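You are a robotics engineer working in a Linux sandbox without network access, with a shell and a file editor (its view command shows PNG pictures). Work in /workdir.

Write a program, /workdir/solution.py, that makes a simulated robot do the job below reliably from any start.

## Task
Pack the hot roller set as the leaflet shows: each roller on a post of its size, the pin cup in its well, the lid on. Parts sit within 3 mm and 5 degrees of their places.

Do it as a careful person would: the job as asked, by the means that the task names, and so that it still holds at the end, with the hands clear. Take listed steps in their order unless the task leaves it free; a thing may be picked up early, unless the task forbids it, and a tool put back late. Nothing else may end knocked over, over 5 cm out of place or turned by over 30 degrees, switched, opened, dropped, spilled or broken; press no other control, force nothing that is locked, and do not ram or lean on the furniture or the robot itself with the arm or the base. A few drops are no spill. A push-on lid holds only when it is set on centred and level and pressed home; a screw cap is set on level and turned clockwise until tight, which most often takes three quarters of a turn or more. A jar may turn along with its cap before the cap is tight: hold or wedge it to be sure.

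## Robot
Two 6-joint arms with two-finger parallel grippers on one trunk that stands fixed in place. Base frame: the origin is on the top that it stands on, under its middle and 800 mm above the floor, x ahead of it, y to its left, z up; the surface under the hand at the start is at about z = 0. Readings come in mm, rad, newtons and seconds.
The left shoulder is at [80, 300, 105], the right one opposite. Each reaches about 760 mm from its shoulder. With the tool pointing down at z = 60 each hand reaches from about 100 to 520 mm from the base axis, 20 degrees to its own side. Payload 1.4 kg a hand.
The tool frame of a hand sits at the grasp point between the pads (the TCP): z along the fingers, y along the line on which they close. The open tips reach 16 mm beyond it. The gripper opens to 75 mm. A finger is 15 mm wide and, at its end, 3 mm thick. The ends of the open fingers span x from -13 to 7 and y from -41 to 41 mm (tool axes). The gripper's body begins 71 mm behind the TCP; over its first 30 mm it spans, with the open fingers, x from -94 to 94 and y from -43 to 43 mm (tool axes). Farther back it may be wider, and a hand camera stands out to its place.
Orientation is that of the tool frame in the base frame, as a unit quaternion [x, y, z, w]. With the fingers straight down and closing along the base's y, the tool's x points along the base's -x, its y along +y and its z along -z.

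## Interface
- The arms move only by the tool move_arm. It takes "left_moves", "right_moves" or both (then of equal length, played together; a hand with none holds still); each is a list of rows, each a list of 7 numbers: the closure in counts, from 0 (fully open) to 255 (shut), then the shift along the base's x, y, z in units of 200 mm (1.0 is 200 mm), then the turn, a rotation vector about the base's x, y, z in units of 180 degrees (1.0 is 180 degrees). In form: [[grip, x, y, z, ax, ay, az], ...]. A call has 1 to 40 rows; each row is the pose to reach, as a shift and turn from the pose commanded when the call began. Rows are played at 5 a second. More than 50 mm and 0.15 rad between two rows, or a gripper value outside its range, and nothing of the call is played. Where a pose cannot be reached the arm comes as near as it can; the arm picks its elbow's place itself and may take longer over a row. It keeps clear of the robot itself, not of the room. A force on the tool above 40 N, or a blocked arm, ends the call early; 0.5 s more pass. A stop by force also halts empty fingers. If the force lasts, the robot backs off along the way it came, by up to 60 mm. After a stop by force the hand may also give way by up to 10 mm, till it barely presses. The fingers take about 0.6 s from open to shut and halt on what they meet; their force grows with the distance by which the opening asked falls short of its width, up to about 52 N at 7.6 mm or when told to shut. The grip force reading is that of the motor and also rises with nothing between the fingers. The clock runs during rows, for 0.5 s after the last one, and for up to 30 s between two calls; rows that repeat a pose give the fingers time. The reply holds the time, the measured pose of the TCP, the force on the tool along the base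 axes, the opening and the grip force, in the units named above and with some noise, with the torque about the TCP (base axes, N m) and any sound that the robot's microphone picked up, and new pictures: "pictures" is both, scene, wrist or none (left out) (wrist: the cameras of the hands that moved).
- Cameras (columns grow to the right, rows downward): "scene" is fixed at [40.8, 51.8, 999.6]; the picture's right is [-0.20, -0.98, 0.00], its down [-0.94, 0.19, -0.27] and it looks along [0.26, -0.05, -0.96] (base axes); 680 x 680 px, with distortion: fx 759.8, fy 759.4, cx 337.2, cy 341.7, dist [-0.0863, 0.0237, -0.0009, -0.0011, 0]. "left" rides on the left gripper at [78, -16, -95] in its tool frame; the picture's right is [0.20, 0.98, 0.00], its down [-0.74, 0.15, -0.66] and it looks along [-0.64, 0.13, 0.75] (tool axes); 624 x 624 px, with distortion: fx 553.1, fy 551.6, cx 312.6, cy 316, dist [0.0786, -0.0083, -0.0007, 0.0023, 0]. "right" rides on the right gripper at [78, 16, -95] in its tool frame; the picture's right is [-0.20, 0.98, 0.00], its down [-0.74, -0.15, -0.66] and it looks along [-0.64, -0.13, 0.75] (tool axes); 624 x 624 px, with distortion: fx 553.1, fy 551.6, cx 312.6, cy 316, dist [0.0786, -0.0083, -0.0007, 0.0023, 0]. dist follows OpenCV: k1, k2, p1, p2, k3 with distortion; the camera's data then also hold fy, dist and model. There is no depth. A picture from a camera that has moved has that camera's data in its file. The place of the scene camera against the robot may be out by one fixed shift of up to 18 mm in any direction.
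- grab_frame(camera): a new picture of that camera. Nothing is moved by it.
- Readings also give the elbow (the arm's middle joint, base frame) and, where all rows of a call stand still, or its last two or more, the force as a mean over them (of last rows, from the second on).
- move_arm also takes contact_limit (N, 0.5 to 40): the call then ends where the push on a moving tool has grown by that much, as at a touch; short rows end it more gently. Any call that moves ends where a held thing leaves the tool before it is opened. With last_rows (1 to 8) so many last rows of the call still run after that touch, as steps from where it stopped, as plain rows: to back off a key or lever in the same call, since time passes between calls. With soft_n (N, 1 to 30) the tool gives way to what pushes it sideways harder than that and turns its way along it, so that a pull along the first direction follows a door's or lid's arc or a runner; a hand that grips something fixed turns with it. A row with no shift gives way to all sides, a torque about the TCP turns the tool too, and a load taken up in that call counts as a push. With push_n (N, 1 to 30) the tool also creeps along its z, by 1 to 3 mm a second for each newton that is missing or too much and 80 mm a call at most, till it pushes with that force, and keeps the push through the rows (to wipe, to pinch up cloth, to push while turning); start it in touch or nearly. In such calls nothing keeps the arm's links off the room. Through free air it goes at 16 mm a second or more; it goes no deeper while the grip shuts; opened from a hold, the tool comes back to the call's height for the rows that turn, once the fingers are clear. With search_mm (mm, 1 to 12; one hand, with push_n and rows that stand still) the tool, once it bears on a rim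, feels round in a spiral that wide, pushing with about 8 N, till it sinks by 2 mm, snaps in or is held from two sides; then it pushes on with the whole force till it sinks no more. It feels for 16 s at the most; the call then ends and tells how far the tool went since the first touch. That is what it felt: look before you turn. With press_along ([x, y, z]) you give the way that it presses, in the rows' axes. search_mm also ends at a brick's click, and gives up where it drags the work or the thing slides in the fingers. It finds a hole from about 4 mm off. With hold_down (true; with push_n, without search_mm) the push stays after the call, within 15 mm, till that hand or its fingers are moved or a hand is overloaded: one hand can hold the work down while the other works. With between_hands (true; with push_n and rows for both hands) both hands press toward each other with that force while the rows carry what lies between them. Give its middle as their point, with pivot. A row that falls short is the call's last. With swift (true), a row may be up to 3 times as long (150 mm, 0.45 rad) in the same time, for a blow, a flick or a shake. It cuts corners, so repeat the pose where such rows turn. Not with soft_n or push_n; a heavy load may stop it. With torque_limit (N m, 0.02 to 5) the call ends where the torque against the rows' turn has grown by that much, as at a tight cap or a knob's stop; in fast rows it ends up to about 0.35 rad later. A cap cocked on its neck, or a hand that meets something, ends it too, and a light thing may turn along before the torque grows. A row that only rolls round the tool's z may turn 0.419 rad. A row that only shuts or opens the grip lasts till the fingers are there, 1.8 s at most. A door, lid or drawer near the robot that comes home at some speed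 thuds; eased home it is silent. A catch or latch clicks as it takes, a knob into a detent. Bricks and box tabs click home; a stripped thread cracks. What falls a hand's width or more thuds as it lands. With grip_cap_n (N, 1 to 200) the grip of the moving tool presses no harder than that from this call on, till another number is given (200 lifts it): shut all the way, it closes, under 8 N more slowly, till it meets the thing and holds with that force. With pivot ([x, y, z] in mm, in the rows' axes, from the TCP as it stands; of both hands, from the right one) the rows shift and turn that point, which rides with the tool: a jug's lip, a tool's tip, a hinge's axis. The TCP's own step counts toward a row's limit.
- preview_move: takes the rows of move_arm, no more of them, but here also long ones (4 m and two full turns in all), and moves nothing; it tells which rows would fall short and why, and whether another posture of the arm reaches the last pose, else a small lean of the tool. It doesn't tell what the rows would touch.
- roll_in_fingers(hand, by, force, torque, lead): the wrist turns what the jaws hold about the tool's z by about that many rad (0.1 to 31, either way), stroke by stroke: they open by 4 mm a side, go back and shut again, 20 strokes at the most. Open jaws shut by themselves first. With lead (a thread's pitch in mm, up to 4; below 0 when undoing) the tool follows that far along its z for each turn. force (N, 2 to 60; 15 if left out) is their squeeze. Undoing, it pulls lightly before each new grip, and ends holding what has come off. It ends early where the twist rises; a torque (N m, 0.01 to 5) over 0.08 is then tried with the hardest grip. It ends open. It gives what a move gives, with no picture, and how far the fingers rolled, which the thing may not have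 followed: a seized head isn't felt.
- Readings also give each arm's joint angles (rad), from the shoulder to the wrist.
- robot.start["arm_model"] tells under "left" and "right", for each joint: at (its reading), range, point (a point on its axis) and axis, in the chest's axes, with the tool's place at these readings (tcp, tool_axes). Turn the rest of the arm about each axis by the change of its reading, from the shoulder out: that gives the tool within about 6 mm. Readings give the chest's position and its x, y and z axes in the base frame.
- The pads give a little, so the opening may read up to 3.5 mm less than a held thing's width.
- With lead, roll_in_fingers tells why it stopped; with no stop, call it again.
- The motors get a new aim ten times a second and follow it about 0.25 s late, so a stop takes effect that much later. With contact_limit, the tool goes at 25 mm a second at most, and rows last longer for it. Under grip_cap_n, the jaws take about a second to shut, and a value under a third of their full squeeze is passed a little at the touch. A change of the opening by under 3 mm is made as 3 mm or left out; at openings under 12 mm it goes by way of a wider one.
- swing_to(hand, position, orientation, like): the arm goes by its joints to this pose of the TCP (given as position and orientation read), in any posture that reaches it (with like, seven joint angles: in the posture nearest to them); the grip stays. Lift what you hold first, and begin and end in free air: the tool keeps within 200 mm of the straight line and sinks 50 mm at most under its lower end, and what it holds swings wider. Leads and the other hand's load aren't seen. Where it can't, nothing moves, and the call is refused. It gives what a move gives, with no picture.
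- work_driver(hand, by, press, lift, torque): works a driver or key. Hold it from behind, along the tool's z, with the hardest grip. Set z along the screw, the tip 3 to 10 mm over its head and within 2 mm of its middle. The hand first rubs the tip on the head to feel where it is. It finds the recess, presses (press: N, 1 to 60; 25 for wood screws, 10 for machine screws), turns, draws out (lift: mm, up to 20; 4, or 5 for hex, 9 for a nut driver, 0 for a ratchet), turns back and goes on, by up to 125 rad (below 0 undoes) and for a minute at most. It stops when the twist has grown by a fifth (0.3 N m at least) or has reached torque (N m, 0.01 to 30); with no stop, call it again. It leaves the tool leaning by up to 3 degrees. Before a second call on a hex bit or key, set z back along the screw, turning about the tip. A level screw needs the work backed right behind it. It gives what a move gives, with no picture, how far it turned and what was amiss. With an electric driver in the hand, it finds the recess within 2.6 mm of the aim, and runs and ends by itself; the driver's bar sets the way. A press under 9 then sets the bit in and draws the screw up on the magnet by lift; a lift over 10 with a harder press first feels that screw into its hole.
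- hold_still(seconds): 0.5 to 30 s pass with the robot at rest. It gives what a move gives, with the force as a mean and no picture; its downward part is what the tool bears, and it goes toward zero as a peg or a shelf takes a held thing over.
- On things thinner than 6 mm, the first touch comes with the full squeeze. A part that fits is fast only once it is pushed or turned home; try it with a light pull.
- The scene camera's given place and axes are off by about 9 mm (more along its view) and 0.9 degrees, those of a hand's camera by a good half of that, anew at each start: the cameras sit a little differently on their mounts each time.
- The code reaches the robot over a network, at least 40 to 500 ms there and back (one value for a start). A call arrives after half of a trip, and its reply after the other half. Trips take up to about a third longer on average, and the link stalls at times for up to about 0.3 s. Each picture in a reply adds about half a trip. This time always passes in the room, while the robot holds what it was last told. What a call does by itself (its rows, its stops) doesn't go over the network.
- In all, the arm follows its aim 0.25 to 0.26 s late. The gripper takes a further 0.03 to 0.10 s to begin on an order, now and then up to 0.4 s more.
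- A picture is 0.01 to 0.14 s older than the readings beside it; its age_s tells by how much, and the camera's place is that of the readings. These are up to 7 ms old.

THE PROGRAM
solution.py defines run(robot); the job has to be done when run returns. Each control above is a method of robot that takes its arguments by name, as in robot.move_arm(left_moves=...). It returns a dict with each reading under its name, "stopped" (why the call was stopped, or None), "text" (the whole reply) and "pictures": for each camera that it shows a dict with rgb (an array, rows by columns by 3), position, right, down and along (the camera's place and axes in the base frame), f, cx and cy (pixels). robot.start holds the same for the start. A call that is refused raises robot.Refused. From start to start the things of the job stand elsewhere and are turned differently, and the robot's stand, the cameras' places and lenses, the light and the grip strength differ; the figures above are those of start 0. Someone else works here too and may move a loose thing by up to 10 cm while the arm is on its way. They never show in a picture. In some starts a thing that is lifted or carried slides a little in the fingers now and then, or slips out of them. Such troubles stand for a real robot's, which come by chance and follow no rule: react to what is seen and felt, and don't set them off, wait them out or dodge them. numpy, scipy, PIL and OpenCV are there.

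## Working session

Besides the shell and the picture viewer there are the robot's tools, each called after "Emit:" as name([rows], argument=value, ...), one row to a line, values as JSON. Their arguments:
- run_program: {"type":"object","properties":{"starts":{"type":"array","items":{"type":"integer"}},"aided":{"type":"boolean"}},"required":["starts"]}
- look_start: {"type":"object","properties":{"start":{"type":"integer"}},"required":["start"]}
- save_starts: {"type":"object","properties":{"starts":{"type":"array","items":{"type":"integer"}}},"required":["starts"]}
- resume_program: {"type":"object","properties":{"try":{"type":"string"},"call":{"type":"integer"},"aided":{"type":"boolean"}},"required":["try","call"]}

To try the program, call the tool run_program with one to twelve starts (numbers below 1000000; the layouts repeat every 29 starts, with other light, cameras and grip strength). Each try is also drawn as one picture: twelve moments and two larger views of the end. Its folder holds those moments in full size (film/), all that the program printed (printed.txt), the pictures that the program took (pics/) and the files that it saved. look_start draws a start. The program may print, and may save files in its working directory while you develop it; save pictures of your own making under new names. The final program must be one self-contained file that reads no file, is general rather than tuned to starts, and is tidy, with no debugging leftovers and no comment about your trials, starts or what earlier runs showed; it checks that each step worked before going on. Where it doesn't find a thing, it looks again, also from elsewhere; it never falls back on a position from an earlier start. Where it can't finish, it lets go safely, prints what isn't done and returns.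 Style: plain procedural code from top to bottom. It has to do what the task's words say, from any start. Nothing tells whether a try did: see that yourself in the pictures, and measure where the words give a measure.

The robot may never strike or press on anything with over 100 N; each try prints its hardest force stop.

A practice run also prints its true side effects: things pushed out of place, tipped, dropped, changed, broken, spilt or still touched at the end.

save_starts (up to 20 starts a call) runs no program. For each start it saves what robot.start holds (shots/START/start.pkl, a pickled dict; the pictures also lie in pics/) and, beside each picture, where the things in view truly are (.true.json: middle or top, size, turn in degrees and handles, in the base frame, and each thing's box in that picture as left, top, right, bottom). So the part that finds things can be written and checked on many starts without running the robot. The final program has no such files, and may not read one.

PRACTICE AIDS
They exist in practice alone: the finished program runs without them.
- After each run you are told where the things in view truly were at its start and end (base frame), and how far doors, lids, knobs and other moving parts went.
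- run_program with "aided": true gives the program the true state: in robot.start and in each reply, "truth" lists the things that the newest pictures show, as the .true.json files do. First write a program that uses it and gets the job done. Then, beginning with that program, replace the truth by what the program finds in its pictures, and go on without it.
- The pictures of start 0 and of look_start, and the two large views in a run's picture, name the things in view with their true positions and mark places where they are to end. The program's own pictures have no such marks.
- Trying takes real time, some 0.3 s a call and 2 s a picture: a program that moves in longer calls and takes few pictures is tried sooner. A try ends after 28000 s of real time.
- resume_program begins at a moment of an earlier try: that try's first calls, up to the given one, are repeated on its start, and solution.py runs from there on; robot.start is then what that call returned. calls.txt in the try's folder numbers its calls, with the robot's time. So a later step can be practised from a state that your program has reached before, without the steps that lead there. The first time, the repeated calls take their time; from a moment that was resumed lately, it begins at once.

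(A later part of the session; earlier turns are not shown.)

```bash
cd /workdir/dev; cat p3.py
```

```text
# ---------------------------------------------------------------------------- planning

ENTRY = {"cup": WELL_TOP - PLATE_TOP, "lid": PLATE_TOP - LID_SEAT, **dict.fromkeys(SIZES, POST_TOP - PLATE_TOP)}
SQUEEZE = {"cup": 18, "lid": 45, **dict.fromkeys(SIZES, 28)}
HOVER = {"cup": 36, "lid": 45, **dict.fromkeys(SIZES, 66)}
LEVERS = {"cup": (20, 20, 30), "lid": (45, 45, 110), **dict.fromkeys(SIZES, (22, 22, 5))}
APPROACH, LID_PRESS = 40, 35
SIDE_STEPS = ((0, 0), (0, 0), (2, 0), (-2, 0), (1, 3), (-1, -3), (3.5, -1.5), (-3.5, 1.5))


def symmetries(kind):
    return about("z", np.arange(0, 360, 10 if kind in SIZES else 180) * DEG)


def holds(kind):
    """The ways to hold a thing: tool poses in its frame, from all pitches, and how much less safe each way is."""
    pitch = np.arange(-35, 36, 5) * DEG
    if kind == "lid":
        tools = tool_pose((0, 0, 0), 0, np.arange(-40, 41, 5) * DEG)
        return [(pose((0, 0, 100.5 + abs(roll) / 6), (roll * DEG, 0, 0)) @ tools, drawback)
                for roll, drawback in ((0, 0), (12, 10), (-12, 10), (24, 14), (-24, 14))]
    if kind == "cup":
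        return [(tool_pose((along, 0, 33), turn * DEG, pitch), drawback)
                for along, turn, drawback in ((0, 0, 0), (16, 0, 1), (-16, 0, 1), (0, 90, 2.5))]
    pitch = np.arange(-175, 181, 5) * DEG
    height = 31 + 19 * np.clip(np.cos(pitch) / 0.8, -1, 1)
    short = (20 - FLANGE_RADIUS[kind]) * ramp(np.abs(np.sin(pitch)), 0.6, 0.75)
    by_ends = pose(UP * ROLLER_HEIGHT / 2) @ about("x", np.array([90, -90]) * DEG) @ pose(-UP * short.max())
    return [(tool_pose(np.outer(height, UP), 0, pitch) @ pose(np.outer(-short, UP)), 0), (by_ends, 5)]


def strain(hand, tools, name, opening, rise, least_leeway=0.06):
    """How awkward it is to bring a hand down to each tool pose from `rise` above; inf where it cannot be done."""
    arm, cost = S.arms[hand], np.full(tools.shape[:-2], np.inf)
    fair = (tools[..., 2, 2] < -0.3) & (np.abs(tools[..., 2, 1]) < (0.8 if name == "lid" else 0.25))
    q = joints_for(hand, tools[fair])
    margin = np.minimum(leeway(hand, q), leeway(hand, joints_for(hand, raised(tools[fair], rise))))
    free = margin > least_leeway
    fair[fair] = free
    q, margin, tools = q[free], margin[free], tools[fair]
    if len(tools):
        points = hand_points(min(opening, FULL_OPENING))
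        tips = np.arange(len(points)) < len(points) - len(HAND_BODY)
        room = (gaps(carry(tools, points), obstacles(name)) - np.where(tips, 0, 4)).min(1)
        # The robot keeps clear of itself by its own readings, errors and all.
        as_read = pose(arm.base) @ forward(arm, q - arm.offsets)[0]
        reserve = gaps(carry(as_read, points), robot_body(other(hand))).min(1)
        cost[fair] = ((np.arccos(-tools[:, 2, 2].clip(-1, 1)) / (25 * DEG)) ** 2 + (tools[:, 2, 1] / 0.08) ** 2
                      + ((q[:, 4] - UPRIGHT[4]) / (30 * DEG)) ** 2 + (q[:, 5] / (90 * DEG)) ** 2
                      + (np.maximum(0.22 - margin, 0) / 0.1) ** 2 + (np.maximum(20 - reserve, 0) / 3) ** 2
                      + np.where(room > 1, (np.maximum(8 - room, 0) / 3) ** 2, np.inf)
                      + sum(10 * (np.abs(tools - T) < (0.2, 0.2, 0.2, 12)).all((1, 2)) for T in arm.tried))
    return cost


def access(name, places, gap, rise):
    """The strain for each hand, place, hold and symmetry."""
    turned = np.array(places)[:, None, None] @ symmetries(kind_of(name))
    return np.concatenate([[strain(hand, turned @ tools[:, None], name, grip_width(name, tools[0]) + 2 * gap, rise)
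                            + drawback + 10 * (hand in S.dazzled) for hand in HANDS]
                           for tools, drawback in holds(kind_of(name))], 2)


def free_places(name, lying=False):
    """Open places on the table at which a thing can be set down to take it anew."""
    kind = kind_of(name)
    spots, stance = table_spots(20, -60), stances(kind)[lying][0]
    half = {"lid": np.hypot(*LID_HALF), "cup": 38}.get(kind, 38 if lying else 22)
    yaws = range(0, 360, 30) if lying else [0] if kind in SIZES else range(0, 180, 30)
    room = np.min([gaps(spots + (0, 0, z), obstacles(name, "mat")[1:]) for z in (12, 35)], 0) - half
    merit = np.minimum(room, 45) - np.abs(spots[:, 1]) / 10 - np.abs(spots[:, 0] - 160) / 20
    merit[(room < 12) | (np.abs(beyond_mat(spots)) < half)] = -np.inf
    places = []
    while len(places) < min(8 * len(yaws), 48) and merit.max() > -np.inf:
        best = spots[merit.argmax()]
        places += [pose(best, (0, 0, yaw * DEG)) @ stance for yaw in yaws]
        merit[np.linalg.norm(spots - best, axis=1) < 70] = -np.inf
    return places


def plan(name):
    """The hand, hold and finger gap with which to take a thing, and where to set it down if no seat can be reached."""
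    kind = kind_of(name)
    finish = access(name, [where("case") @ seat for seat in free_seats(kind)], 3.5, HOVER[kind]).min((1, 3))
    finish += [[30 * (hand in S.dazzled)] for hand in HANDS]
    best = None
    for gap, penalty in ((9, 0), (4, 4)):
        taking = access(name, [where(name)], gap, APPROACH)[:, 0] + penalty
        taking += [[[0.4 * bool(S.arms[hand].parked)]] for hand in HANDS]
        onward, places = finish[:, None], [None]
        if (taking.min(2) + finish).min() > 14:
            spare = free_places(name) + (free_places(name, True) if kind in SIZES and is_lying(name) else [])
            if spare:
                spots = access(name, spare, 9, APPROACH).min(3)
                later = (spots + finish[:, None]).min((0, 2))
                later = np.minimum(later, ((spots[:, :, None] + spots[:, None]).min((0, 3)) + later + 8).min(1))
                onward, places = np.concatenate([onward, spots + later[:, None] + 8], 1), [None, *spare]
        total = taking[:, None] + onward[..., None]
        hand, place, hold, turn = np.unravel_index(total.argmin(), total.shape)
        if total.min() < (best.cost if best else np.inf):
            best = SimpleNamespace(name=name, cost=total.min(), hand=HANDS[hand], gap=gap, stop_at=places[place],
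                                   hold=symmetries(kind)[turn] @ np.vstack([tools for tools, _ in holds(kind)])[hold])
        if best and best.cost < 4:
            break
    return best


# ---------------------------------------------------------------------------- taking and placing

def take(job):
    """Take a thing as planned and lift it.  Nothing is touched where things turn out to have been moved."""
    name, hand, kind, arm = job.name, job.hand, kind_of(job.name), S.arms[job.hand]
    width, planned = grip_width(name, job.hold), where(name) @ job.hold
    arm.opening = min(width + 2 * job.gap + 60 * max(abs(planned[2, 1]) - 0.1, 0) * (kind == "lid"), FULL_OPENING)
    arm.tried.append(planned)
    travel(hand, raised(planned, APPROACH))
    view = look(camera_for(hand, name), skip=name)
    if not follow(view, name, (1.5, 1.5), (7, 6)):
        forget(name)
        raise Setback(f"the {name} is not where it was")
    if False in view.shows.values() and not view.dazzled:
        take_stock(view)
    goal = where(name) @ job.hold
    if is_packed(name) or np.linalg.norm((goal - planned)[:3, 3]) > 12:
        return
    if strain(hand, goal[None], name, arm.opening, APPROACH)[0] == np.inf or not is_allowed(hand, raised(goal, -3)):
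        return
    settle(hand, raised(goal, APPROACH - 5), (arm.opening - width) / 7)
    glide(hand, goal)
    if (where(hand) - goal)[2, 3] > 6:
        raise Setback(f"the fingers do not get down beside the {name}")
    settle(hand, goal, 1.5)
    grip(hand, 0, SQUEEZE[kind])
    if not -6 < arm.width - width < 4:
        raise Setback(f"the fingers do not close rightly on the {name}")
    arm.attempts, S.lid_pressed = 0, False
    if S.frames[name].parent is None:
        S.origins[name] = where(name)
    in_hand = inverse(where(hand)) @ where(name)
    if kind == "lid":
        # The pads turn the handle square to themselves.
        in_hand = pose(turn=np.cross(in_hand[:3, 1], (0, np.sign(in_hand[1, 1]), 0))) @ in_hand
    off_centre = (in_hand @ job.hold)[1, 3]
    set_frame(name, hand, pose((0, -off_centre, 0)) @ in_hand, 1.5, 1.5 * DEG)
    glide(hand, raised(where(hand), 25))


def choose(name, places, rise):
    """Of some places for a held thing, the easiest one's number and the turn to give the thing there."""
    frame, kind = S.frames[name], kind_of(name)
    tools = np.array(places)[:, None] @ symmetries(kind) @ inverse(frame.pose)
    cost = strain(frame.parent, tools, name, grip_width(name) + 7, rise, 0.025)
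    place, turn = np.unravel_index(cost.argmin(), cost.shape)
    return (place, symmetries(kind)[turn]) if np.isfinite(cost.min()) else (None, None)


def tool_for(name, T, height=0.0):
    """The tool pose that brings a held thing to so much above the pose T."""
    return raised(T, height) @ inverse(S.frames[name].pose)


def height_over(name, T):
    return (inverse(T) @ where(name))[2, 3]


def look_in_hand(name):
    """Learn how a held thing lies in the fingers.  Gives what the picture shows of the things at rest."""
    view = look(camera_for(S.frames[name].parent, name))
    return view.shows if follow(view, name, (1.2, 1.2), (4, 6), (9, 18)) else None


def look_over_case(name):
    """Learn how a held thing lies over the case."""
    hand, shows = S.frames[name].parent, look_in_hand(name)
    if shows is None:
        raise Setback(f"the {name} is not seen in the fingers")
    packed = [seen for key, seen in shows.items() if is_packed(key)]
    if not shows["case"] and packed.count(True) < 2 and False in (shows["case"], *packed):
        doubt_arm(hand, 0.15)
        withdraw(hand)
        look_down(where("case")[:3, 3], [other(hand)])
        raise Setback("the case is not where it was")


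def withdraw(hand):
    path = climb(hand, joints_now(hand), np.zeros((1, 3)), where(hand)[2, 3] + APPROACH)
    play(hand, [q for a, b in zip([joints_now(hand), *path], path) for q in between(hand, a, b, 9)])


def let_go(name, parent):
    """Open the fingers a little, and leave the thing on its new parent."""
    hand, opening = S.frames[name].parent, grip_width(name) + 7
    set_frame(name, parent, inverse(where(parent)) @ where(name), 1.0, 1 * DEG)
    grip(hand, opening)
    withdraw(hand)


def set_down(name, places):
    """Stand a held thing on the table: at one of some places, else where it was taken from."""
    hand = S.frames[name].parent
    for places in (places, [T for T in [S.origins.get(name)] if T is not None and not is_taken(name, T)]):
        place, turn = choose(name, places, 25) if places else (None, None)
        if place is not None:
            break
    else:
        raise Setback(f"there is no place to set the {name} down")
    T = places[place] @ turn
    travel(hand, tool_for(name, T, 25))
    look_in_hand(name)
    glide(hand, tool_for(name, T, 6))
    glide(hand, tool_for(name, T, -1.5), 3, pressing=True)
    let_go(name, None)
    lay(name, T, 3, 3 * DEG)


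def dip(name, home, depth):
    """Lower a held thing towards its home, through the first millimetres by the shoulder alone."""
    hand, entry = S.frames[name].parent, ENTRY[kind_of(name)]
    q, height, shoulder = joints_now(hand), height_over(name, home), 0.01 * np.eye(6)[1]
    sink = height - (inverse(home) @ tools_at(hand, q + shoulder) @ S.frames[name].pose)[2, 3]
    path = np.linspace(q, q + shoulder * (height - entry + 3) / sink, 4)[1:]
    deep = joints_for(hand, tool_for(name, home, entry - depth))
    play(hand, [*path, *between(hand, path[-1], deep, 3)], pressing=True)


def seat(name):
    """Bring a held thing home in the case.  Gives False where it cannot get there as it is held."""
    hand, kind = S.frames[name].parent, kind_of(name)
    free, entry, aside = free_seats(kind), ENTRY[kind], np.eye(4)
    place, turn = choose(name, [where("case") @ T for T in free], HOVER[kind])
    if place is None:
        return False

    def home():
        return where("case") @ aside @ free[place] @ turn

    if kind not in SIZES:
        q = joints_for(hand, tool_for(name, home(), HOVER[kind]))
        travel(hand, tools_at(hand, [q, *climb(hand, q, moving_points(hand), safe_height())][-1]))
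        look_over_case(name)
    travel(hand, tool_for(name, home(), HOVER[kind]))
    look_over_case(name)
    for x, y in SIDE_STEPS:
        aside = pose((x, y, 0))
        glide(hand, tool_for(name, home(), entry + 5))
        look_over_case(name)
        settle(hand, tool_for(name, home(), entry + 3), 0.8, raised(home(), entry)[:3, 3], LEVERS[kind])
        dip(name, home(), 10)
        if height_over(name, home()) < entry - 5:
            break
    else:
        raise Setback(f"the {name} does not go in")
    glide(hand, tool_for(name, home(), -2), 6, pressing=True)
    if kind == "lid":
        play(hand, straight(hand, tool_for(name, home(), -LID_PRESS), 4), pressing=True)
        glide(hand, tool_for(name, home(), -1))
        S.lid_pressed = True
    let_go(name, "case")
    camera = (go_over(where(name)[:3, 3]) or "scene") if hand in S.dazzled else hand
    if not follow(look(camera, skip=name), name, (1, 1), (4, 3), (8, 8)):
        forget(name)
    elif is_packed(name):
        S.arms[hand].tried.clear()
        set_frame(name, "case", free[place] @ turn, (0.8, 0.8, 0.3), 0.7 * DEG)
    return True


# ---------------------------------------------------------------------------- the job

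def survey():
    """Take stock by the scene camera, with both arms out of its way."""
    for hand in HANDS:
        park(hand)
    take_stock(look("scene"))


def get_bearings():
    """Find the case, learn the arms' errors from it, and find all that is missing."""
    if "case" not in S.frames and not any(sweep(lambda: "case" in S.frames, [hand]) for hand in HANDS):
        raise Setback("the case is not to be found")
    for hand in sorted(HANDS, key=lambda hand: bool(S.arms[hand].parked)):
        if not S.arms[hand].calibrated and hand not in S.dazzled:
            calibrate(hand)
    if lid_is_astray():
        survey()
    if not sweep(lambda: not missing()):
        survey()
    if missing():
        raise Setback(f"the {missing()[0]} is not to be found")


def due():
    """The kind of thing that the leaflet calls for next, or None."""
    return next((kind_of(name) for name in THINGS[2:] if not is_packed(name)), None)


def neighbours(name):
    """The things that stand close round a thing and have not been moved yet, the nearest first."""
    planes = placed(OBSTACLES[kind_of(name)], where(name))
    apart = {thing: gaps(carry(where(thing), BULK[kind_of(thing)]), planes).min() for thing in THINGS[2:]
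             if thing not in (name, *S.origins) and not is_packed(thing) and not is_lying(thing)}
    return sorted((thing for thing in apart if apart[thing] < 100), key=apart.get)


def cost_alone(name):
    """What the plan for a thing would cost with its neighbours out of the way."""
    frames, near = S.frames, neighbours(name)
    S.frames = {key: frame for key, frame in frames.items() if key not in near}
    job, S.frames = plan(name), frames
    return job.cost if job else np.inf


def advance(kind):
    """Do the next thing that is needed to pack one of a kind."""
    for hand, arm in S.arms.items():
        name = held_by(hand)
        if name:
            arm.attempts += 1
            park(other(hand))
            if kind_of(name) != kind or arm.attempts > 3 or not seat(name):
                set_down(name, free_places(name))
            return
    if missing() or not all(arm.calibrated or hand in S.dazzled for hand, arm in S.arms.items()):
        get_bearings()
        return
    if kind == "lid":
        look_down(where("lid" if lid_is_on_case() else "case")[:3, 3])
        if missing() or due() != kind:
            return
    names = [name for name in THINGS if kind_of(name) == kind and not is_packed(name)]
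    for name in names:
        if kind in SIZES and is_lying(name) and name not in S.ends_known:
            tell_ends(name)
    job = max(filter(None, map(plan, names)), key=lambda job: job.cost, default=None)
    name, cost = (job.name, job.cost) if job else (names[0], np.inf)
    if cost > 15 and cost_alone(name) < cost - 12:
        # A neighbour leaves too little room.  It is taken first, and set down elsewhere unless it is due.
        job = next(filter(None, map(plan, neighbours(name))), job)
    if job is None:
        look_down(where(name)[:3, 3])
        raise Setback(f"neither hand can get at what is due: {kind}")
    if not S.arms[job.hand].calibrated:
        calibrate(job.hand)
        return
    if job.name == "lid" and lid_is_on_case():
        # A lid that has come down badly goes back to the table, so that what is under it can be checked.
        job.stop_at = S.origins["lid"]
    park(other(job.hand))
    take(job)
    if held_by(job.hand) and job.stop_at is not None:
        look_in_hand(job.name)
        set_down(job.name, [job.stop_at])


def recover():
    """After a setback: give up what has left the fingers, and get the hands clear."""
    for hand, arm in S.arms.items():
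        arm.sag = np.zeros(6)
        if has_lost(hand):
            forget(held_by(hand))
        if arm.opening == 0 and not held_by(hand):
            grip(hand, arm.width + 8)
        if carry(where(hand), moving_points(hand))[:, 2].min() < safe_height():
            withdraw(hand)


def give_up():
    """Put down what is held and take the arms away."""
    for hand in HANDS:
        try:
            recover()
            if held_by(hand):
                set_down(held_by(hand), free_places(held_by(hand)))
            park(hand)
        except (Setback, S.robot.Refused) as trouble:
            print("While clearing up:", trouble)
    print("Not done:", ", ".join(name for name in THINGS[2:] if not is_packed(name)) or "the last check")


def run(robot):
    begin(robot)
    troubled, troubles = False, []
    for _ in range(120):
        try:
            if troubled:
                recover()
                troubled = False
            elif due() is None:
                for hand in HANDS:
                    park(hand)
                print("The set is packed.")
                return
            else:
                advance(due())
        except (Setback, robot.Refused) as trouble:
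            print("Setback:", trouble)
            troubled = True
            troubles.append((str(trouble), sum(map(is_packed, THINGS))))
            if len(troubles) > 40 or troubles.count(troubles[-1]) > 8:
                break
    give_up()
```

```bash
cd /workdir/dev; cp final_c12.py ../solution.py; cat p1.py | sed -n 1,360p
```

```text
"""Pack the hot roller set: each roller on a post of its size, the pin cup in its well, the lid on.

One Kalman filter holds the errors of both arms, the places of the cameras and the poses of all
things.  Each picture corrects it through the things' edges, and each move is planned from it.
Lengths are in mm, angles in rad, poses are 4 x 4 matrices.
"""
from types import SimpleNamespace

import cv2
import numpy as np
from scipy.spatial import ConvexHull
from scipy.spatial.transform import Rotation

DEG = np.pi / 180
UP = np.array([0.0, 0, 1])
HANDS = ("left", "right")
SIZES = ("large", "medium", "small")
ROLLERS = [f"{size} roller {n}" for size in SIZES for n in (1, 2, 3)]
THINGS = ["case", "mat", *ROLLERS, "cup", "lid"]

# The part of the table that the arms can work on.
TABLE_X, TABLE_Y, TABLE_MIDDLE = (-60, 450), (-540, 540), np.array([280.0, 0, 0])

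# The set.  A thing's frame lies in the middle of its foot, with z up.
MAT_HALF, MAT_HEIGHT = (149.3, 394.4), 5.0
PLATE_HALF, PLATE_TOP = (78.35, 118.4), 43.8
POST_TOP, WELL_Y, WELL_TOP, LID_SEAT = 94.0, -84.5, 55.6, 36.1
POST_X = {"large": 44.0, "medium": -4.0, "small": -46.0}
POST_Y = (85.0, 30.0, -25.0)
POST_RADIUS = {"large": 9.0, "medium": 7.0, "small": 5.0}
FLANGE_RADIUS = {"large": 18.0, "medium": 14.5, "small": 11.0}
BODY_RADIUS = {size: radius - 0.92 for size, radius in FLANGE_RADIUS.items()}
DISC_RADIUS = {"large": 9.85, "medium": 8.0, "small": 6.0}
ROLLER_HEIGHT = 62.0
CUP_HALF, CUP_HEIGHT = (33.8, 16.8), 39.7
LID_HALF, LID_HEIGHT = (121.5, 81.2), 79.6
HANDLE_HALF, HANDLE_FOOT, HANDLE_TOP = (35.0, 8.95), 90.7, 106.0
PURPLE, PINK, TEAL, SALMON, WHITE, DULL, TINTED, DARK, LIGHT = range(9)
ROLLER_COLOUR = {"large": PURPLE, "medium": PINK, "small": TEAL}

# The arms.  Per joint: friction's dead band, scatter of a move, backlash, and bending under the arm's weight.
JOINTS = [0, 1, 3, 4, 5, 6]
UPRIGHT = np.array([0, 0, 90, 90, 90, 0]) * DEG
DEAD_BAND = np.array([0.2, 0.63, 0.5, 0.34, 0.34, 0.28]) * DEG
SCATTER = np.array([0.2, 0.25, 0.32, 0.24, 0.23, 0.18]) * DEG
BACKLASH = np.array([0.16, 0.03, 0.01, 0.03, 0.07, 0.05]) * DEG
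BENDING = np.array([0, 0.0009, 0.0015, 0.003, 0, 0])
FULL_OPENING = 75.0

S = SimpleNamespace()


class Setback(Exception):
    """A step did not work out."""


# ---------------------------------------------------------------------------- poses

def unit(v):
    return v / np.maximum(np.linalg.norm(v, axis=-1, keepdims=True), 1e-9)


def pose(position=(0, 0, 0), turn=(0, 0, 0)):
    """Poses from positions and rotation vectors; either may be a batch."""
    position, turn = np.broadcast_arrays(np.asarray(position, float), np.asarray(turn, float))
    T = np.zeros(position.shape[:-1] + (4, 4))
    T[..., :3, :3] = Rotation.from_rotvec(turn.reshape(-1, 3).copy()).as_matrix().reshape(turn.shape + (3,))
    T[..., :3, 3], T[..., 3, 3] = position, 1
    return T


def about(axis, angle):
    """Turns about the x, y or z axis."""
    return pose(turn=np.multiply.outer(angle, np.eye(3)["xyz".index(axis)]))


def from_twist(twist):
    return pose(twist[..., :3], twist[..., 3:])


def to_twist(T):
    return np.r_[T[:3, 3], Rotation.from_matrix(T[:3, :3]).as_rotvec()]


def inverse(T):
    return np.linalg.inv(T)


def carry(T, points):
    """Points moved by a pose or by each of a batch of poses."""
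    return points @ np.swapaxes(T[..., :3, :3], -1, -2) + T[..., None, :3, 3]


def adjoint(T):
    R = T[:3, :3]
    return np.block([[R, np.cross(T[:3, 3], R.T).T], [np.zeros((3, 3)), R]])


def from_axes(position, axes):
    return pose(position, Rotation.from_matrix(np.array(axes, float).T).as_rotvec())


# ---------------------------------------------------------------------------- arm kinematics

def forward(arm, q):
    """Tool pose, joint axes and points on them, seen from the arm's base; q may be a batch."""
    T, axes, points = pose(np.zeros(np.shape(q)[:-1] + (3,))), [], []
    for axis, point, angle in zip(arm.axes, arm.points, np.moveaxis(q - arm.at, -1, 0)):
        axes.append(T[..., :3, :3] @ axis)
        points.append(T[..., :3, :3] @ point + T[..., :3, 3])
        T = T @ pose(point, np.multiply.outer(angle, axis)) @ pose(-point)
    return T @ arm.tool, np.array(axes), np.array(points)


def new_arm(model, chest):
    """An arm's model, restated for the posture in which its axes lie along the base's."""
    points = np.array(model["point"], float)[JOINTS] + chest
    base = points[0] * (1, 1, 0)
    arm = SimpleNamespace(base=base, points=points - base, axes=unit(np.array(model["axis"], float)[JOINTS]),
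                          at=np.array(model["at"])[JOINTS], limits=np.array(model["range"])[JOINTS],
                          tool=from_axes(model["tcp"] + chest - base, model["tool_axes"]),
                          offsets=np.zeros(6), lash=np.zeros(6), sag=np.zeros(6), q=None, aim=None,
                          width=FULL_OPENING, opening=FULL_OPENING, parked=None,
                          fingers_seen=False, calibrated=False, tried=[], attempts=0)
    arm.tool, arm.axes, arm.points = forward(arm, UPRIGHT)
    arm.at = UPRIGHT
    return arm


def backward(arm, T):
    """Joint angles for a batch of tool poses, elbow up; NaN where out of reach."""
    shoulder, elbow, wrist = (complex(p[0], p[2]) for p in arm.points[1:4])
    centre = np.array([arm.points[5, 0], 0, arm.points[4, 2]])
    moved = T @ inverse(arm.tool)
    target = carry(moved, centre[None])[..., 0, :]
    yaw = np.arctan2(target[..., 1], target[..., 0])
    M = about("z", -yaw) @ moved
    pitch = np.arctan2(M[..., 0, 2], M[..., 2, 2])
    lean = -np.arcsin(np.clip(M[..., 1, 2], -1, 1))
    roll = np.arctan2(M[..., 1, 0], M[..., 1, 1])
    upper, fore = elbow - shoulder, wrist - elbow
    reach = (np.hypot(target[..., 0], target[..., 1]) + 1j * target[..., 2] - shoulder
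             - (complex(centre[0], centre[2]) - wrist) * np.exp(-1j * pitch))
    cosine = (abs(reach) ** 2 - abs(upper) ** 2 - abs(fore) ** 2) / (2 * abs(upper) * abs(fore))
    bend = np.arccos(np.clip(cosine, -1, 1)) - np.angle(upper / fore)
    lift = np.angle((upper + fore * np.exp(-1j * bend)) / reach)
    signs = np.sign([arm.axes[0, 2], 1, 1, 1, arm.axes[4, 0], arm.axes[5, 2]])
    q = UPRIGHT + signs * np.stack([yaw, lift, bend, pitch - lift - bend, lean, roll], -1)
    return np.where(np.abs(cosine)[..., None] < 1, q, np.nan)


def true_joints(arm, q):
    """Where the joints stand when they read q."""
    tool, _, p = forward(arm, q)
    weights = (((p[1] + p[2]) / 2, 0.012, 2), ((p[2] + p[3]) / 2, 0.009, 3), (p[4], 0.005, 4),
               (carry(tool, np.array([[-30, 0, -110]]))[0], 0.009, 6))
    radial = unit(p[3] * (1, 1, 0))
    torque = sum(weight * ((centre - p) @ radial) * (np.arange(6) < last) for centre, weight, last in weights)
    return q + arm.offsets + BENDING * torque - arm.lash


# ---------------------------------------------------------------------------- the filter

def kind_of(name):
    return name.split()[0]


def slot(name):
    first = 6 * S.slots.index(name)
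    return slice(first, first + 6)


def loosen(name, shift, turn, axes=np.eye(4)):
    """Add doubt to a frame's pose, along and about axes that are given in that frame."""
    root = adjoint(axes) * np.r_[np.broadcast_to(shift, 3), np.broadcast_to(turn, 3)]
    root[5] *= kind_of(name) not in SIZES
    S.cov[slot(name), slot(name)] += root @ root.T


def set_frame(name, parent, T, shift, turn):
    """Begin a frame anew at the pose T on its parent, with this much doubt."""
    S.frames[name] = SimpleNamespace(parent=parent, pose=T)
    S.cov[slot(name), :] = S.cov[:, slot(name)] = 0
    loosen(name, shift, turn)


def locate(name):
    """A frame's pose in the room, and how its twist depends on the filter's errors."""
    if name is None:
        return np.eye(4), np.zeros((6, len(S.cov)))
    frame = S.frames[name]
    T, slope = locate(frame.parent)
    if name in HANDS:
        arm = S.arms[name]
        tool, axes, points = forward(arm, true_joints(arm, arm.q))
        slope[:, slot(name + " joints")] += adjoint(T) @ np.hstack([np.cross(points, axes), axes]).T
        T = T @ tool
    T = T @ frame.pose
    slope[:, slot(name)] += adjoint(T)
    return T, slope


def where(name):
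    return locate(name)[0]


def relation(camera, name):
    """A frame's pose as a camera should see it, and its slope in the frame's own axes."""
    (C, camera_slope), (T, slope) = locate(camera), locate(name)
    return inverse(C) @ T, adjoint(inverse(T)) @ (slope - camera_slope)


def correct(camera, name, match):
    """Take a fitted pose into the filter."""
    applied = np.zeros(len(S.cov))
    for _ in range(3):
        expected, slope = relation(camera, name)
        gain = S.cov @ slope.T @ np.linalg.inv(np.eye(6) + match.weight @ slope @ S.cov @ slope.T)
        gap = to_twist(inverse(match.pose) @ expected) - slope @ applied
        step = gain @ (match.pull - match.weight @ gap) - applied
        applied += step
        for key, frame in S.frames.items():
            frame.pose = frame.pose @ from_twist(step[slot(key)])
        for hand, arm in S.arms.items():
            arm.offsets = arm.offsets + step[slot(hand + " joints")]
    S.cov -= gain @ match.weight @ slope @ S.cov
    S.cov = (S.cov + S.cov.T) / 2


def take_readings(reply):
    for hand, arm in S.arms.items():
        q = np.array(reply[hand + "_joint angles"])[JOINTS]
        change = np.zeros(6) if arm.q is None else q - arm.q
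        arm.lash = np.clip(arm.lash + change, -BACKLASH, BACKLASH)
        arm.q, arm.width = q, reply[hand + "_gripper_width"]
        if np.abs(change).max() > 0.0015:
            drift = DEG * np.sqrt(0.02 ** 2 + 0.08 ** 2 * np.linalg.norm(change))
            loosen(hand + " joints", drift, drift)


def picture_pose(picture):
    return from_axes(picture["position"], [picture["right"], picture["down"], picture["along"]])


def doubt_arm(hand, share):
    loosen(hand + " base", share * np.array([12, 6, 5]), share * DEG)
    loosen(hand + " joints", share * 0.8 * DEG, share * np.array([3.2, 2.2, 2.2]) * DEG)


def begin(robot):
    """Set the filter up from the first readings."""
    start = robot.start
    S.robot, S.frames, S.rng = robot, {}, np.random.default_rng(0)
    S.focus, S.origins, S.ends_known, S.lid_pressed = TABLE_MIDDLE, {}, set(), False
    S.dazzled = [hand for hand in HANDS if glare(start["pictures"][hand]).mean() > 0.4]
    S.slots = [hand + part for hand in HANDS for part in ("", " base", " joints", " camera")]
    S.slots += ["scene camera", *THINGS]
    S.cov = np.zeros((6 * len(S.slots),) * 2)
    chest = np.array(start["chest position"], float)
    S.arms = {hand: new_arm(start["arm_model"][hand], chest) for hand in HANDS}
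    take_readings(start)
    for hand, arm in S.arms.items():
        arm.aim = arm.q
        mount = inverse(pose(arm.base) @ forward(arm, arm.q)[0]) @ picture_pose(start["pictures"][hand])
        set_frame(hand + " base", None, pose(arm.base), 0, 0)
        set_frame(hand, hand + " base", np.eye(4), 3, 0.7 * DEG)
        set_frame(hand + " camera", hand, mount, (3.5, 3.5, 7), 0.4 * DEG)
        doubt_arm(hand, 1.0)
    set_frame("scene camera", None, picture_pose(start["pictures"]["scene"]), (9, 9, 14), 0.8 * DEG)
    for hand in HANDS:
        see_fingers(new_view(hand, start["pictures"][hand]), hand)


# ---------------------------------------------------------------------------- shapes

def line(a, b, count, stripe=0):
    """Edge samples: point, direction, and whether it is a bright stripe rather than a step."""
    a, b = np.array(a, float), np.array(b, float)
    along = (np.arange(count)[:, None] + 0.5) / count
    return np.c_[a + (b - a) * along, np.tile([*unit(b - a), stripe], (count, 1))]


def ring(x, y, z, radius, count):
    a = (np.arange(count) + 0.5) * 2 * np.pi / count
    return np.c_[x + radius * np.cos(a), y + radius * np.sin(a), z + 0 * a, -np.sin(a), np.cos(a), 0 * a, 0 * a]


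def flanks(x, y, low, high, eye, count):
    """The two outlines of an upright cone between the (height, radius) pairs low and high."""
    (z0, r0), (z1, r1) = low, high
    towards = complex(eye[0] - x, eye[1] - y)
    cosine = (r0 + (r1 - r0) * (eye[2] - z0) / (z1 - z0)) / max(abs(towards), 1e-6)
    if abs(cosine) >= 1:
        return []
    angles = np.angle(towards) + np.arccos(cosine) * np.array([1, -1])
    return [line((x + r0 * c, y + r0 * s, z0), (x + r1 * c, y + r1 * s, z1), count)
            for c, s in zip(np.cos(angles), np.sin(angles))]


def box_edges(centre, half, spacing, rounding=0.0, eye=None, faces=(1, -1, 0)):
    """Edges round the top (1), round the foot (-1) and at the corners (0); rounded ones only as outlines."""
    X, Y, Z = np.eye(3)
    pairs = [(side, up * Z) for up in faces if up for side in (X, -X, Y, -Y)]
    pairs += [(a, b) for a in (X, -X) for b in (Y, -Y) if 0 in faces]
    edges = []
    for first, second in pairs:
        middle = centre + (first + second) * (np.array(half) - rounding)
        along = np.cross(first, second) * (np.array(half) - rounding - 1)
        if rounding:
            a, b = (eye - middle) @ first - rounding, (eye - middle) @ second - rounding
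            if a * b >= 0:
                continue
            middle = middle + rounding * unit(abs(b) * first + abs(a) * second)
        edges.append(line(middle - along, middle + along, int(2 * np.linalg.norm(along) / spacing) + 1))
    return edges


def rim(y, z, half, spacing):
    return box_edges((0, y, z), (*half, 0), spacing, faces=(1,))


def outline(name, eye):
    """Samples of the edges that a thing, or a hand's fingers, can show to an eye."""
    kind = kind_of(name)
    if kind in SIZES:
        flange, body = FLANGE_RADIUS[kind], BODY_RADIUS[kind]
        edges = [ring(0, 0, z, radius, 22) for z, radius in (
            (62.1, DISC_RADIUS[kind]), (62, flange - 1.15), (61.1, flange), (58, flange), (6.35, body),
            (4.15, flange), (0.2, flange))]
        edges += flanks(0, 0, (7, body), (56, body), eye, 16)
    elif kind == "case":
        edges = box_edges((0, 0, 19.5), (85, 125, 16.6), 9, 8.3, eye)
        edges += box_edges((0, 0, 39.6), (*PLATE_HALF, 4.2), 6, 1.0, eye, faces=(1,))
        edges += rim(0, 35.5, PLATE_HALF, 6)
        edges += rim(WELL_Y, WELL_TOP, (37.8, 22.3), 5) + rim(WELL_Y, WELL_TOP, (34.8, 19.3), 5)
        for size, x in POST_X.items():
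            r = POST_RADIUS[size] - 0.05
            for y in POST_Y:
                edges += [ring(x, y, POST_TOP, r - 2.5, 12), ring(x, y, PLATE_TOP, r, 8)]
                edges += flanks(x, y, (46, r), (88, r), eye, 7) + flanks(x, y, (89, r), (94, r - 2.5), eye, 2)
    elif kind == "mat":
        edges = rim(0, 0, MAT_HALF, 11)
        edges += [line((x, -375, 0), (x, 375, 0), 60, 1) for x in range(-125, 126, 50)]
        edges += [line((-125, y, 0), (125, y, 0), 20, 1) for y in range(-375, 376, 50)]
    elif kind == "cup":
        edges = box_edges((0, 0, CUP_HEIGHT / 2), (*CUP_HALF, CUP_HEIGHT / 2), 4)
        edges += rim(0, CUP_HEIGHT, (31.5, 14.6), 5)
    elif kind == "lid":
        edges = box_edges((0, 0, LID_HEIGHT / 2), (*LID_HALF, LID_HEIGHT / 2), 6, faces=(1, -1))
        edges += box_edges((0, 0, LID_HEIGHT / 2), (*LID_HALF, LID_HEIGHT / 2), 6, 2.0, eye, faces=(0,))
        half = (HANDLE_TOP - HANDLE_FOOT) / 2
        edges += box_edges((0, 0, HANDLE_FOOT + half), (*HANDLE_HALF, half), 3, 2.4, eye)
    else:
        edges, w = [], S.arms[name].width / 2
        for s in (1, -1):
            edges += [line((7.7, s * (w + 2.2), 12.1), (7.7, s * (w + 6.7), -13.6), 16),
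                      line((7.7, s * (w + 6.7), -13.6), (8.2, s * (w + 23.9), -55.3), 16),
                      line((7.7, s * (w + 0.3), 13.1), (7.7, s * (w + 1.9), 13.1), 5),
                      line((6.7, s * (w - 0.7), 13.1), (-5.0, s * (w - 0.7), 13.1), 8),
                      line((-5.0, s * (w - 0.7), 13.1), (-42.6, s * (w + 1.0), -30.0), 24)]
```

```bash
cd /workdir/dev; cat p1.py | sed -n 360,680p
```

```text
                      line((-5.0, s * (w - 0.7), 13.1), (-42.6, s * (w + 1.0), -30.0), 24)]
    return np.vstack(edges)


def patch(points, normal, colour):
    """Surface samples: point, outward normal and colour."""
    points = np.vstack(points)[:, :3]
    return np.c_[points, np.broadcast_to(normal, points.shape), np.full(len(points), colour)]


def walls(half, heights, spacing, colour):
    return [patch([rim(0, z, half, spacing)[n] for z in heights], normal, colour)
            for n, normal in enumerate(((1, 0, 0), (-1, 0, 0), (0, 1, 0), (0, -1, 0)))]


def skin(kind):
    """Samples of the colours on and around a thing."""
    up = (0, 0, 1)
    if kind in SIZES:
        colour, flange, disc = ROLLER_COLOUR[kind], FLANGE_RADIUS[kind], DISC_RADIUS[kind]
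        around = ring(0, 0, 0, 1, 10)[:, :3]
        parts = [patch([ring(0, 0, 62, disc / 2, 6)], up, colour),
                 patch([ring(0, 0, 62, (disc + flange) / 2, 8)], up, WHITE),
                 patch([ring(0, 0, 0, (disc + flange) / 2, 8)], (0, 0, -1), WHITE)]
        parts += [patch([around * BODY_RADIUS[kind] + (0, 0, z)], around, colour) for z in (11, 24, 38, 51)]
        parts += [patch([around * flange + (0, 0, z)], around, WHITE) for z in (2, 60)]
    elif kind == "case":
        parts = [patch(rim(0, PLATE_TOP, (68, 108), 28), up, WHITE), patch(rim(0, 0, (112, 140), 50), up, DULL),
                 *walls((85, 125), [20], 28, SALMON)]
    elif kind == "cup":
        parts = [patch(rim(0, CUP_HEIGHT, (30, 13.5), 9), up, PURPLE), *walls(CUP_HALF, [10, 30], 14, PURPLE)]
    elif kind == "lid":
        parts = [patch(rim(0, HANDLE_TOP, (31, 4), 6), up, SALMON), *walls(HANDLE_HALF, [99], 14, SALMON),
                 patch(rim(0, LID_HEIGHT, (112, 72), 14) + rim(0, LID_HEIGHT, (75, 40), 14), up, TINTED)]
    elif kind in HANDS:
        w = S.arms[kind].width / 2
        parts = [patch([(7.7, side * (w + y), z) for side in (1, -1) for z in (8, 0, -8, -16)], (1, 0, -1), colour)
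                 for y, colour in ((1.5, DARK), (10, LIGHT))]
        parts += [patch([(-5 - z, side * (w - y), 13 - 1.15 * z) for side in (1, -1) for z in (3, 9, 15, 21)],
                        (1, 0, -1), colour) for y, colour in ((-2, DARK), (3, LIGHT))]
    else:
        parts = [np.zeros((0, 7))]
    return np.vstack(parts)


def hull(points):
    """A convex solid as 18 planes (n, d): inside, n . p + d < 0 for all of them."""
    planes = np.unique(ConvexHull(np.vstack(points)[:, :3]).equations.round(5) + 0.0, axis=0)
    return np.resize(planes, (18, 4))


def block(half, low, high, y=0):
    return hull([(a * half[0], y + b * half[1], z) for a in (1, -1) for b in (1, -1) for z in (low, high)])


def column(radius, low, high, x=0, y=0):
    return hull([ring(x, y, low, radius, 16), ring(x, y, high, radius, 16)])


def solids(kind):
    """The opaque parts of a thing."""
    if kind in SIZES:
        flange = FLANGE_RADIUS[kind]
        return [column(BODY_RADIUS[kind], 0, 61), column(flange, 58, 61), column(flange - 1.15, 58, 62),
                column(flange, 0.2, 4.1)]
    if kind == "case":
        posts = [column(POST_RADIUS[size] - cut, 40, top, x, y) for size, x in POST_X.items() for y in POST_Y
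                 for cut, top in ((0, 89), (2.5, POST_TOP))]
        return [block((82.5, 122.5), 5, 33.5), block((78, 118), 0, PLATE_TOP - 0.3),
                block((37.8, 22.3), 40, WELL_TOP, WELL_Y), *posts]
    if kind == "cup":
        return [block(CUP_HALF, 0, CUP_HEIGHT)]
    if kind == "lid":
        return [block(np.subtract(LID_HALF, 0.6), 0, LID_HEIGHT), block((30, 5), LID_HEIGHT, HANDLE_TOP - 1),
                block(np.subtract(HANDLE_HALF, 0.9), HANDLE_FOOT + 0.9, HANDLE_TOP - 0.9)]
    return [block(MAT_HALF, -MAT_HEIGHT, -1.5)]


def finger_corners(width):
    """Cross-sections of both fingers from the tip to the gripper's body, in the tool frame."""
    sections = ((13.1, -5, 7.7, 2.2), (-13.6, -28, 7.7, 6.7), (-64, -72, 8.3, 27.5))
    return np.array([[[(x, side * (width / 2 + y), z) for x in (far, near) for y in (0, thick)]
                      for z, far, near, thick in sections] for side in (1, -1)])


def placed(planes, T):
    return np.array(planes) @ inverse(T)


def rod(a, b, radius):
    axis = unit(b - a)
    tilt = unit(np.cross((0, 0, 1), axis)) * np.arccos(axis[2])
    return placed([column(radius, -radius, np.linalg.norm(b - a) + radius)], pose(a, tilt))


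def arm_solids(hand):
    arm, tool = S.arms[hand], where(hand)
    fingers = [hull(finger[n:n + 2]) for finger in finger_corners(arm.width) for n in (0, 1)]
    joints = carry(where(hand + " base"), forward(arm, true_joints(arm, arm.q))[2])
    return np.concatenate([placed(fingers + [GRIPPER_BODY], tool),
                           *(rod(a, b, 38) for a, b in zip(joints[1:4], joints[2:5]))])


SOLIDS = {kind_of(name): np.array(solids(kind_of(name))) for name in THINGS}
GRIPPER_BODY = placed([block((46, 55), -190, -64)], pose((-38, 0, 0)))[0]


# ---------------------------------------------------------------------------- pictures

def ramp(value, low, high):
    return np.clip((value - low) / (high - low), 0, 1)


def colour_maps(rgb):
    """How well each pixel suits each colour; hues are judged round a slightly blue grey."""
    smooth = cv2.GaussianBlur(rgb.astype(np.float32), (0, 0), 0.7)
    red, green, blue = np.moveaxis(np.log(smooth + 12), 2, 0)
    chroma = (red - green - 0.01) + 1j * (blue - green - 0.06)
    strength = np.abs(chroma)
    hues = [ramp(strength, 0.05, 0.15) * ramp(np.abs(np.angle(chroma * np.exp(-1j * hue * DEG))) / DEG, wide + 12, wide)
            for hue, wide in ((62, 20), (22, 13), (185, 28), (-1, 25))]
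    white = ramp(smooth.min(2), 95, 165) * ramp(strength, 0.26, 0.16)
    tinted = ramp(0.83 * chroma.real + 0.55 * chroma.imag, 0.04, 0.1)
    dark = ramp(smooth.max(2), 100, 55)
    return np.dstack([*hues, white, 1 - white, tinted, dark, 1 - dark]).astype(np.float32)


def edge_directions(image):
    """Per pixel: the doubled angle of the edge through it, as a vector no longer than one."""
    gx, gy = (cv2.Sobel(image, cv2.CV_32F, n, 1 - n, scale=1 / 8) for n in (1, 0))
    xx, xy, yy = (cv2.GaussianBlur(v.sum(2), (0, 0), 1.2) for v in (gx * gx, gx * gy, gy * gy))
    return np.dstack([xx - yy, 2 * xy]) / (np.hypot(xx - yy, 2 * xy) + 0.012 ** 2)[..., None]


def glare(picture):
    """Where a picture is burnt out to plain white."""
    return cv2.erode((picture["rgb"].min(2) > 240).astype(np.uint8), np.ones((3, 3), np.uint8))[..., None]


def new_view(camera, picture):
    image = cv2.GaussianBlur(np.sqrt(picture["rgb"].astype(np.float32) / 255 + 0.02), (0, 0), 0.8)
    return SimpleNamespace(camera=camera + " camera", image=image, size=np.array(image.shape[1::-1]),
                           dazzled=camera in S.dazzled, glare=glare(picture) * (camera in S.dazzled),
                           colours=colour_maps(picture["rgb"]), directions=edge_directions(image),
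                           focal=(float(picture["f"]), float(picture.get("fy", picture["f"]))),
                           centre=(float(picture["cx"]), float(picture["cy"])),
                           distortion=[float(k) for k in picture.get("dist", [0] * 4)[:4]])


def project(view, points):
    """Pixels of points given in the camera's frame."""
    k1, k2, p1, p2 = view.distortion
    depth = np.maximum(points[..., 2], 1)
    x, y = np.clip(points[..., 0] / depth, -1, 1), np.clip(points[..., 1] / depth, -1, 1)
    r2 = x * x + y * y
    scale = 1 + (k1 + k2 * r2) * r2 + 2 * (p1 * y + p2 * x)
    return np.stack([(x * scale + p2 * r2) * view.focal[0] + view.centre[0],
                     (y * scale + p1 * r2) * view.focal[1] + view.centre[1]], -1)


def sample(maps, pixels, channel):
    """Values of a stack of maps at pixels, zero outside the picture."""
    u, v = (pixels[..., n].round().astype(int) for n in (0, 1))
    inside = (u >= 0) & (u < maps.shape[1]) & (v >= 0) & (v < maps.shape[0])
    return maps[v * inside, u * inside, channel] * inside


def hidden(points, planes, grown):
    """Which points a camera at the origin cannot see for the solids, grown by so much."""
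    slope = np.einsum("spk,nk->nsp", planes[..., :3], points, optimize=True)
    crossing = (grown - planes[..., 3]) / np.where(slope == 0, 1e-9, slope)
    enters = np.where(slope < 0, crossing, -np.inf).max(2)
    leaves = np.where(slope >= 0, crossing, np.inf).min(2)
    return ((enters < leaves) & (enters < 1) & (leaves > 0)).any(1)


def blockers(view, name):
    """The solids of the arms and of all other things, in the camera's frame.  Off the table the lid is seen through."""
    parts = [arm_solids(hand) for hand in HANDS if hand != name]
    for thing in THINGS:
        if thing in S.frames and thing != name:
            clear = thing == "lid" and S.frames[thing].parent is not None
            parts.append(placed(SOLIDS[kind_of(thing)][int(clear):], where(thing)))
    return np.concatenate(parts) @ where(view.camera)


def in_sight(view, name, seen, others, border=-4, edges=False):
    """Those colour or edge samples of a thing at the pose `seen` that are inside the picture and not hidden.

    In glare the rollers stand in for the case.
    """
    if view.dazzled and name == "case":
        parts = [np.zeros((0, 7))]
        for roller in (thing for thing in at_rest() if thing in ROLLERS):
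            T = inverse(where("case")) @ where(roller)
            samples = in_sight(view, roller, seen @ T, blockers(view, roller), border, edges)
            parts.append(np.c_[carry(T, samples[:, :3]), samples[:, 3:6] @ T[:3, :3].T, samples[:, 6]])
        return np.vstack(parts)
    samples = outline(name, inverse(seen)[:3, 3]) if edges else skin(kind_of(name))
    points = carry(seen, samples[:, :3])
    pixels = project(view, points)
    keep = (points[:, 2] > 20) & ((pixels > -border) & (pixels < view.size + border)).all(1)
    samples, points = samples[keep], points[keep]
    keep = ~hidden(points, others, 0.3)
    if name in THINGS:
        keep &= ~hidden(points, placed(SOLIDS[kind_of(name)], seen), -0.15)
    return samples[keep]


def edges_in_sight(view, name, seen, others, border=-4):
    """Visible edge samples, their pixels and normals there, and the pixels' slope by the thing's twist."""
    edges = in_sight(view, name, seen, others, border, edges=True)
    pixels = project(view, carry(seen, edges[:, :3]))
    tangents = project(view, carry(seen, edges[:, :3] + 0.1 * edges[:, 3:6])) - pixels
    normals = unit(tangents[:, ::-1] * (1, -1))
    steps = np.repeat([0.05, 0.0005], 3)
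    moved = project(view, carry(seen @ from_twist(np.diag(steps)), edges[:, :3])) - pixels
    return edges, pixels, normals, (moved * normals).sum(2).T / steps


def colour_match(view, poses, samples, maps):
    """For each pose, how well the colours suit the samples that face the camera."""
    poses, samples = poses.astype(np.float32), samples.astype(np.float32)
    points = carry(poses, samples[:, :3])
    normals = samples[:, 3:6] @ np.swapaxes(poses[:, :3, :3], 1, 2)
    facing = np.clip(-(normals * unit(points)).sum(2) - 0.15, 0, 0.5)
    return (facing * sample(maps, project(view, points), samples[:, 6].astype(int))).sum(1) / (facing.sum(1) + 1e-6)


def edge_match(view, poses, edges, directions):
    """For each pose, how well the picture's edges run along the samples."""
    poses, edges = poses.astype(np.float32), edges.astype(np.float32)
    pixels, ahead = (project(view, carry(poses, edges[:, :3] + step * edges[:, 3:6])) for step in (0, 1))
    u, v = np.moveaxis(unit(ahead - pixels), -1, 0)
    return (sample(directions, pixels, 0) * (v * v - u * u) - sample(directions, pixels, 1) * 2 * u * v).mean(1)


def lock_on(view, name, expected, spread, others):
    """Search by ever finer random draws, where a thing may be too far off for its edges to be followed."""
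    edges, _, _, slopes = edges_in_sight(view, name, expected, others, 50)
    blur = np.sqrt(((slopes @ spread) * slopes).sum(1).mean()) / 3 if len(edges) > 20 else 0
    if blur < 0.8:
        return expected
    lines_unique = 3 * blur * np.median(carry(expected, edges[:, :3])[:, 2]) / view.focal[0] < 10
    edges = S.rng.permutation(edges[(edges[:, 6] == 0) | lines_unique])[:260]
    colours = in_sight(view, name, expected, others, 50)
    values, vectors = np.linalg.eigh(spread)
    root = vectors * np.sqrt(np.maximum(values, 0))
    draws = 1.2 * S.rng.normal(size=(int(np.clip(400 * blur, 600, 5000)), 6))
    for stage, keep in enumerate((60, 40, 24, 12, 6, 1)):
        sigma = max(min(blur, 14) * 0.68 ** stage, 1.2)
        poses = expected @ from_twist(draws @ root.T)
        score = edge_match(view, poses, edges, cv2.GaussianBlur(view.directions, (0, 0), sigma))
        score -= 0.002 * (draws ** 2).sum(1)
        if len(colours):
            score += 0.5 * colour_match(view, poses, colours, view.colours)
        best = draws[np.argsort(-score)[:keep]]
        children = np.repeat(best, 720 // keep, 0)
        draws = np.vstack([best, children + 0.4 * 0.62 ** stage * S.rng.normal(size=children.shape)])
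    return expected @ from_twist(root @ best[0])


def edge_candidates(view, pixels, normals, stripes, span):
    """Offsets and merits of the four strongest edges across each sample."""
    across = np.arange(-span - 3, span + 4)[:, None] * normals[:, None]
    profile = 0
    for along in (-1.5, 0, 1.5):
        at = (pixels[:, None] + across + along * normals[:, None, ::-1] * (1, -1)).astype(np.float32)
        profile = profile + cv2.remap(view.image, at, None, cv2.INTER_LINEAR, borderMode=cv2.BORDER_REPLICATE) / 3
    step = np.linalg.norm(profile[:, 4:-2] - profile[:, 2:-4], axis=2) / 2
    grey = profile.sum(2) / 1.73
    stripe = grey[:, 3:-3] / 2 - np.maximum(grey[:, :-6], grey[:, 6:]) / 4 - (grey[:, :-6] + grey[:, 6:]) / 8
    strength = np.where(stripes[:, None] > 0, np.maximum(stripe, 0), step)
    before, here, after = strength[:, :-2], strength[:, 1:-1], strength[:, 2:]
    peaks = np.where((here > before) & (here >= after), here, 0)
    fraction = np.clip((before - after) / 2 / np.minimum(before - 2 * here + after, -1e-9), -0.5, 0.5)
    order = np.argsort(-peaks, 1)[:, :4]
    peaks = np.take_along_axis(peaks, order, 1)
    return order - span + 1 + np.take_along_axis(fraction, order, 1), peaks ** 2 / (peaks ** 2 + 0.008 ** 2)


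def fit(view, name):
    """Fit a thing's edges to a picture.  Gives None where too little of it is in sight."""
    if view.dazzled and name in ("mat", "lid"):
        return None
    expected, slope = relation(view.camera, name)
    spread = slope @ S.cov @ slope.T
    others = blockers(view, name)
    seen = lock_on(view, name, expected, spread, others)
    worth, blur = (6, 1.5) if view.dazzled else (40, 0.4)
    for span in (9, 6, 4, 3):
        edges, pixels, normals, slopes = edges_in_sight(view, name, seen, others)
        if len(edges) < 25:
            return None
        offsets, merits = edge_candidates(view, pixels, normals, edges[:, 6], span)
        swelling = ((pixels - pixels.mean(0)) * normals).sum(1) / np.linalg.norm(pixels.std(0))
        prior, twist, swell = to_twist(inverse(seen) @ expected), np.zeros(6), 0
        for sigma in np.geomspace(span / 2.5, max(0.6, span / 6), 7):
            shares = merits * np.exp(-0.5 * ((offsets - (slopes @ twist + swell * swelling)[:, None]) / sigma) ** 2)
            shares /= shares.sum(1, keepdims=True) + 0.15
            terms = np.c_[slopes, swelling, (shares * offsets).sum(1) / (shares.sum(1) + 1e-9)]
            sums = terms.T @ (terms * shares.sum(1, keepdims=True)) * min(1, worth / (shares.sum() + 1e-9)) / sigma ** 2
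            # Blur makes a thing look a little larger or smaller; that must not be taken for distance.
            blame = sums[6] / (sums[6, 6] + 1 / blur ** 2)
            sums -= np.outer(sums[6], blame)
            weight, pull = sums[:6, :6], sums[:6, 7]
            twist = prior + spread @ np.linalg.solve(np.eye(6) + weight @ spread, pull - weight @ prior)
            swell = blame[7] - blame[:6] @ twist
        seen = seen @ from_twist(twist)
    shown = sample(view.glare, pixels, 0) == 0
    if shown.sum() < 25:
        return None
    normals, shares = normals[shown], shares[shown].sum(1, keepdims=True)
    borne, asked = normals.T @ (normals * shares), normals.T @ normals
    weakest = np.linalg.eigvals(np.linalg.solve(asked + 2 * np.eye(2), borne + np.eye(2))).real.min()
    colours = in_sight(view, name, seen, others)
    colour = colour_match(view, seen[None], colours, view.colours)[0] if len(colours) > 3 else None
    return SimpleNamespace(pose=seen, weight=weight, pull=pull - weight @ twist, count=len(shares),
                           support=shares.mean(), weakest=weakest, colour=colour)
```

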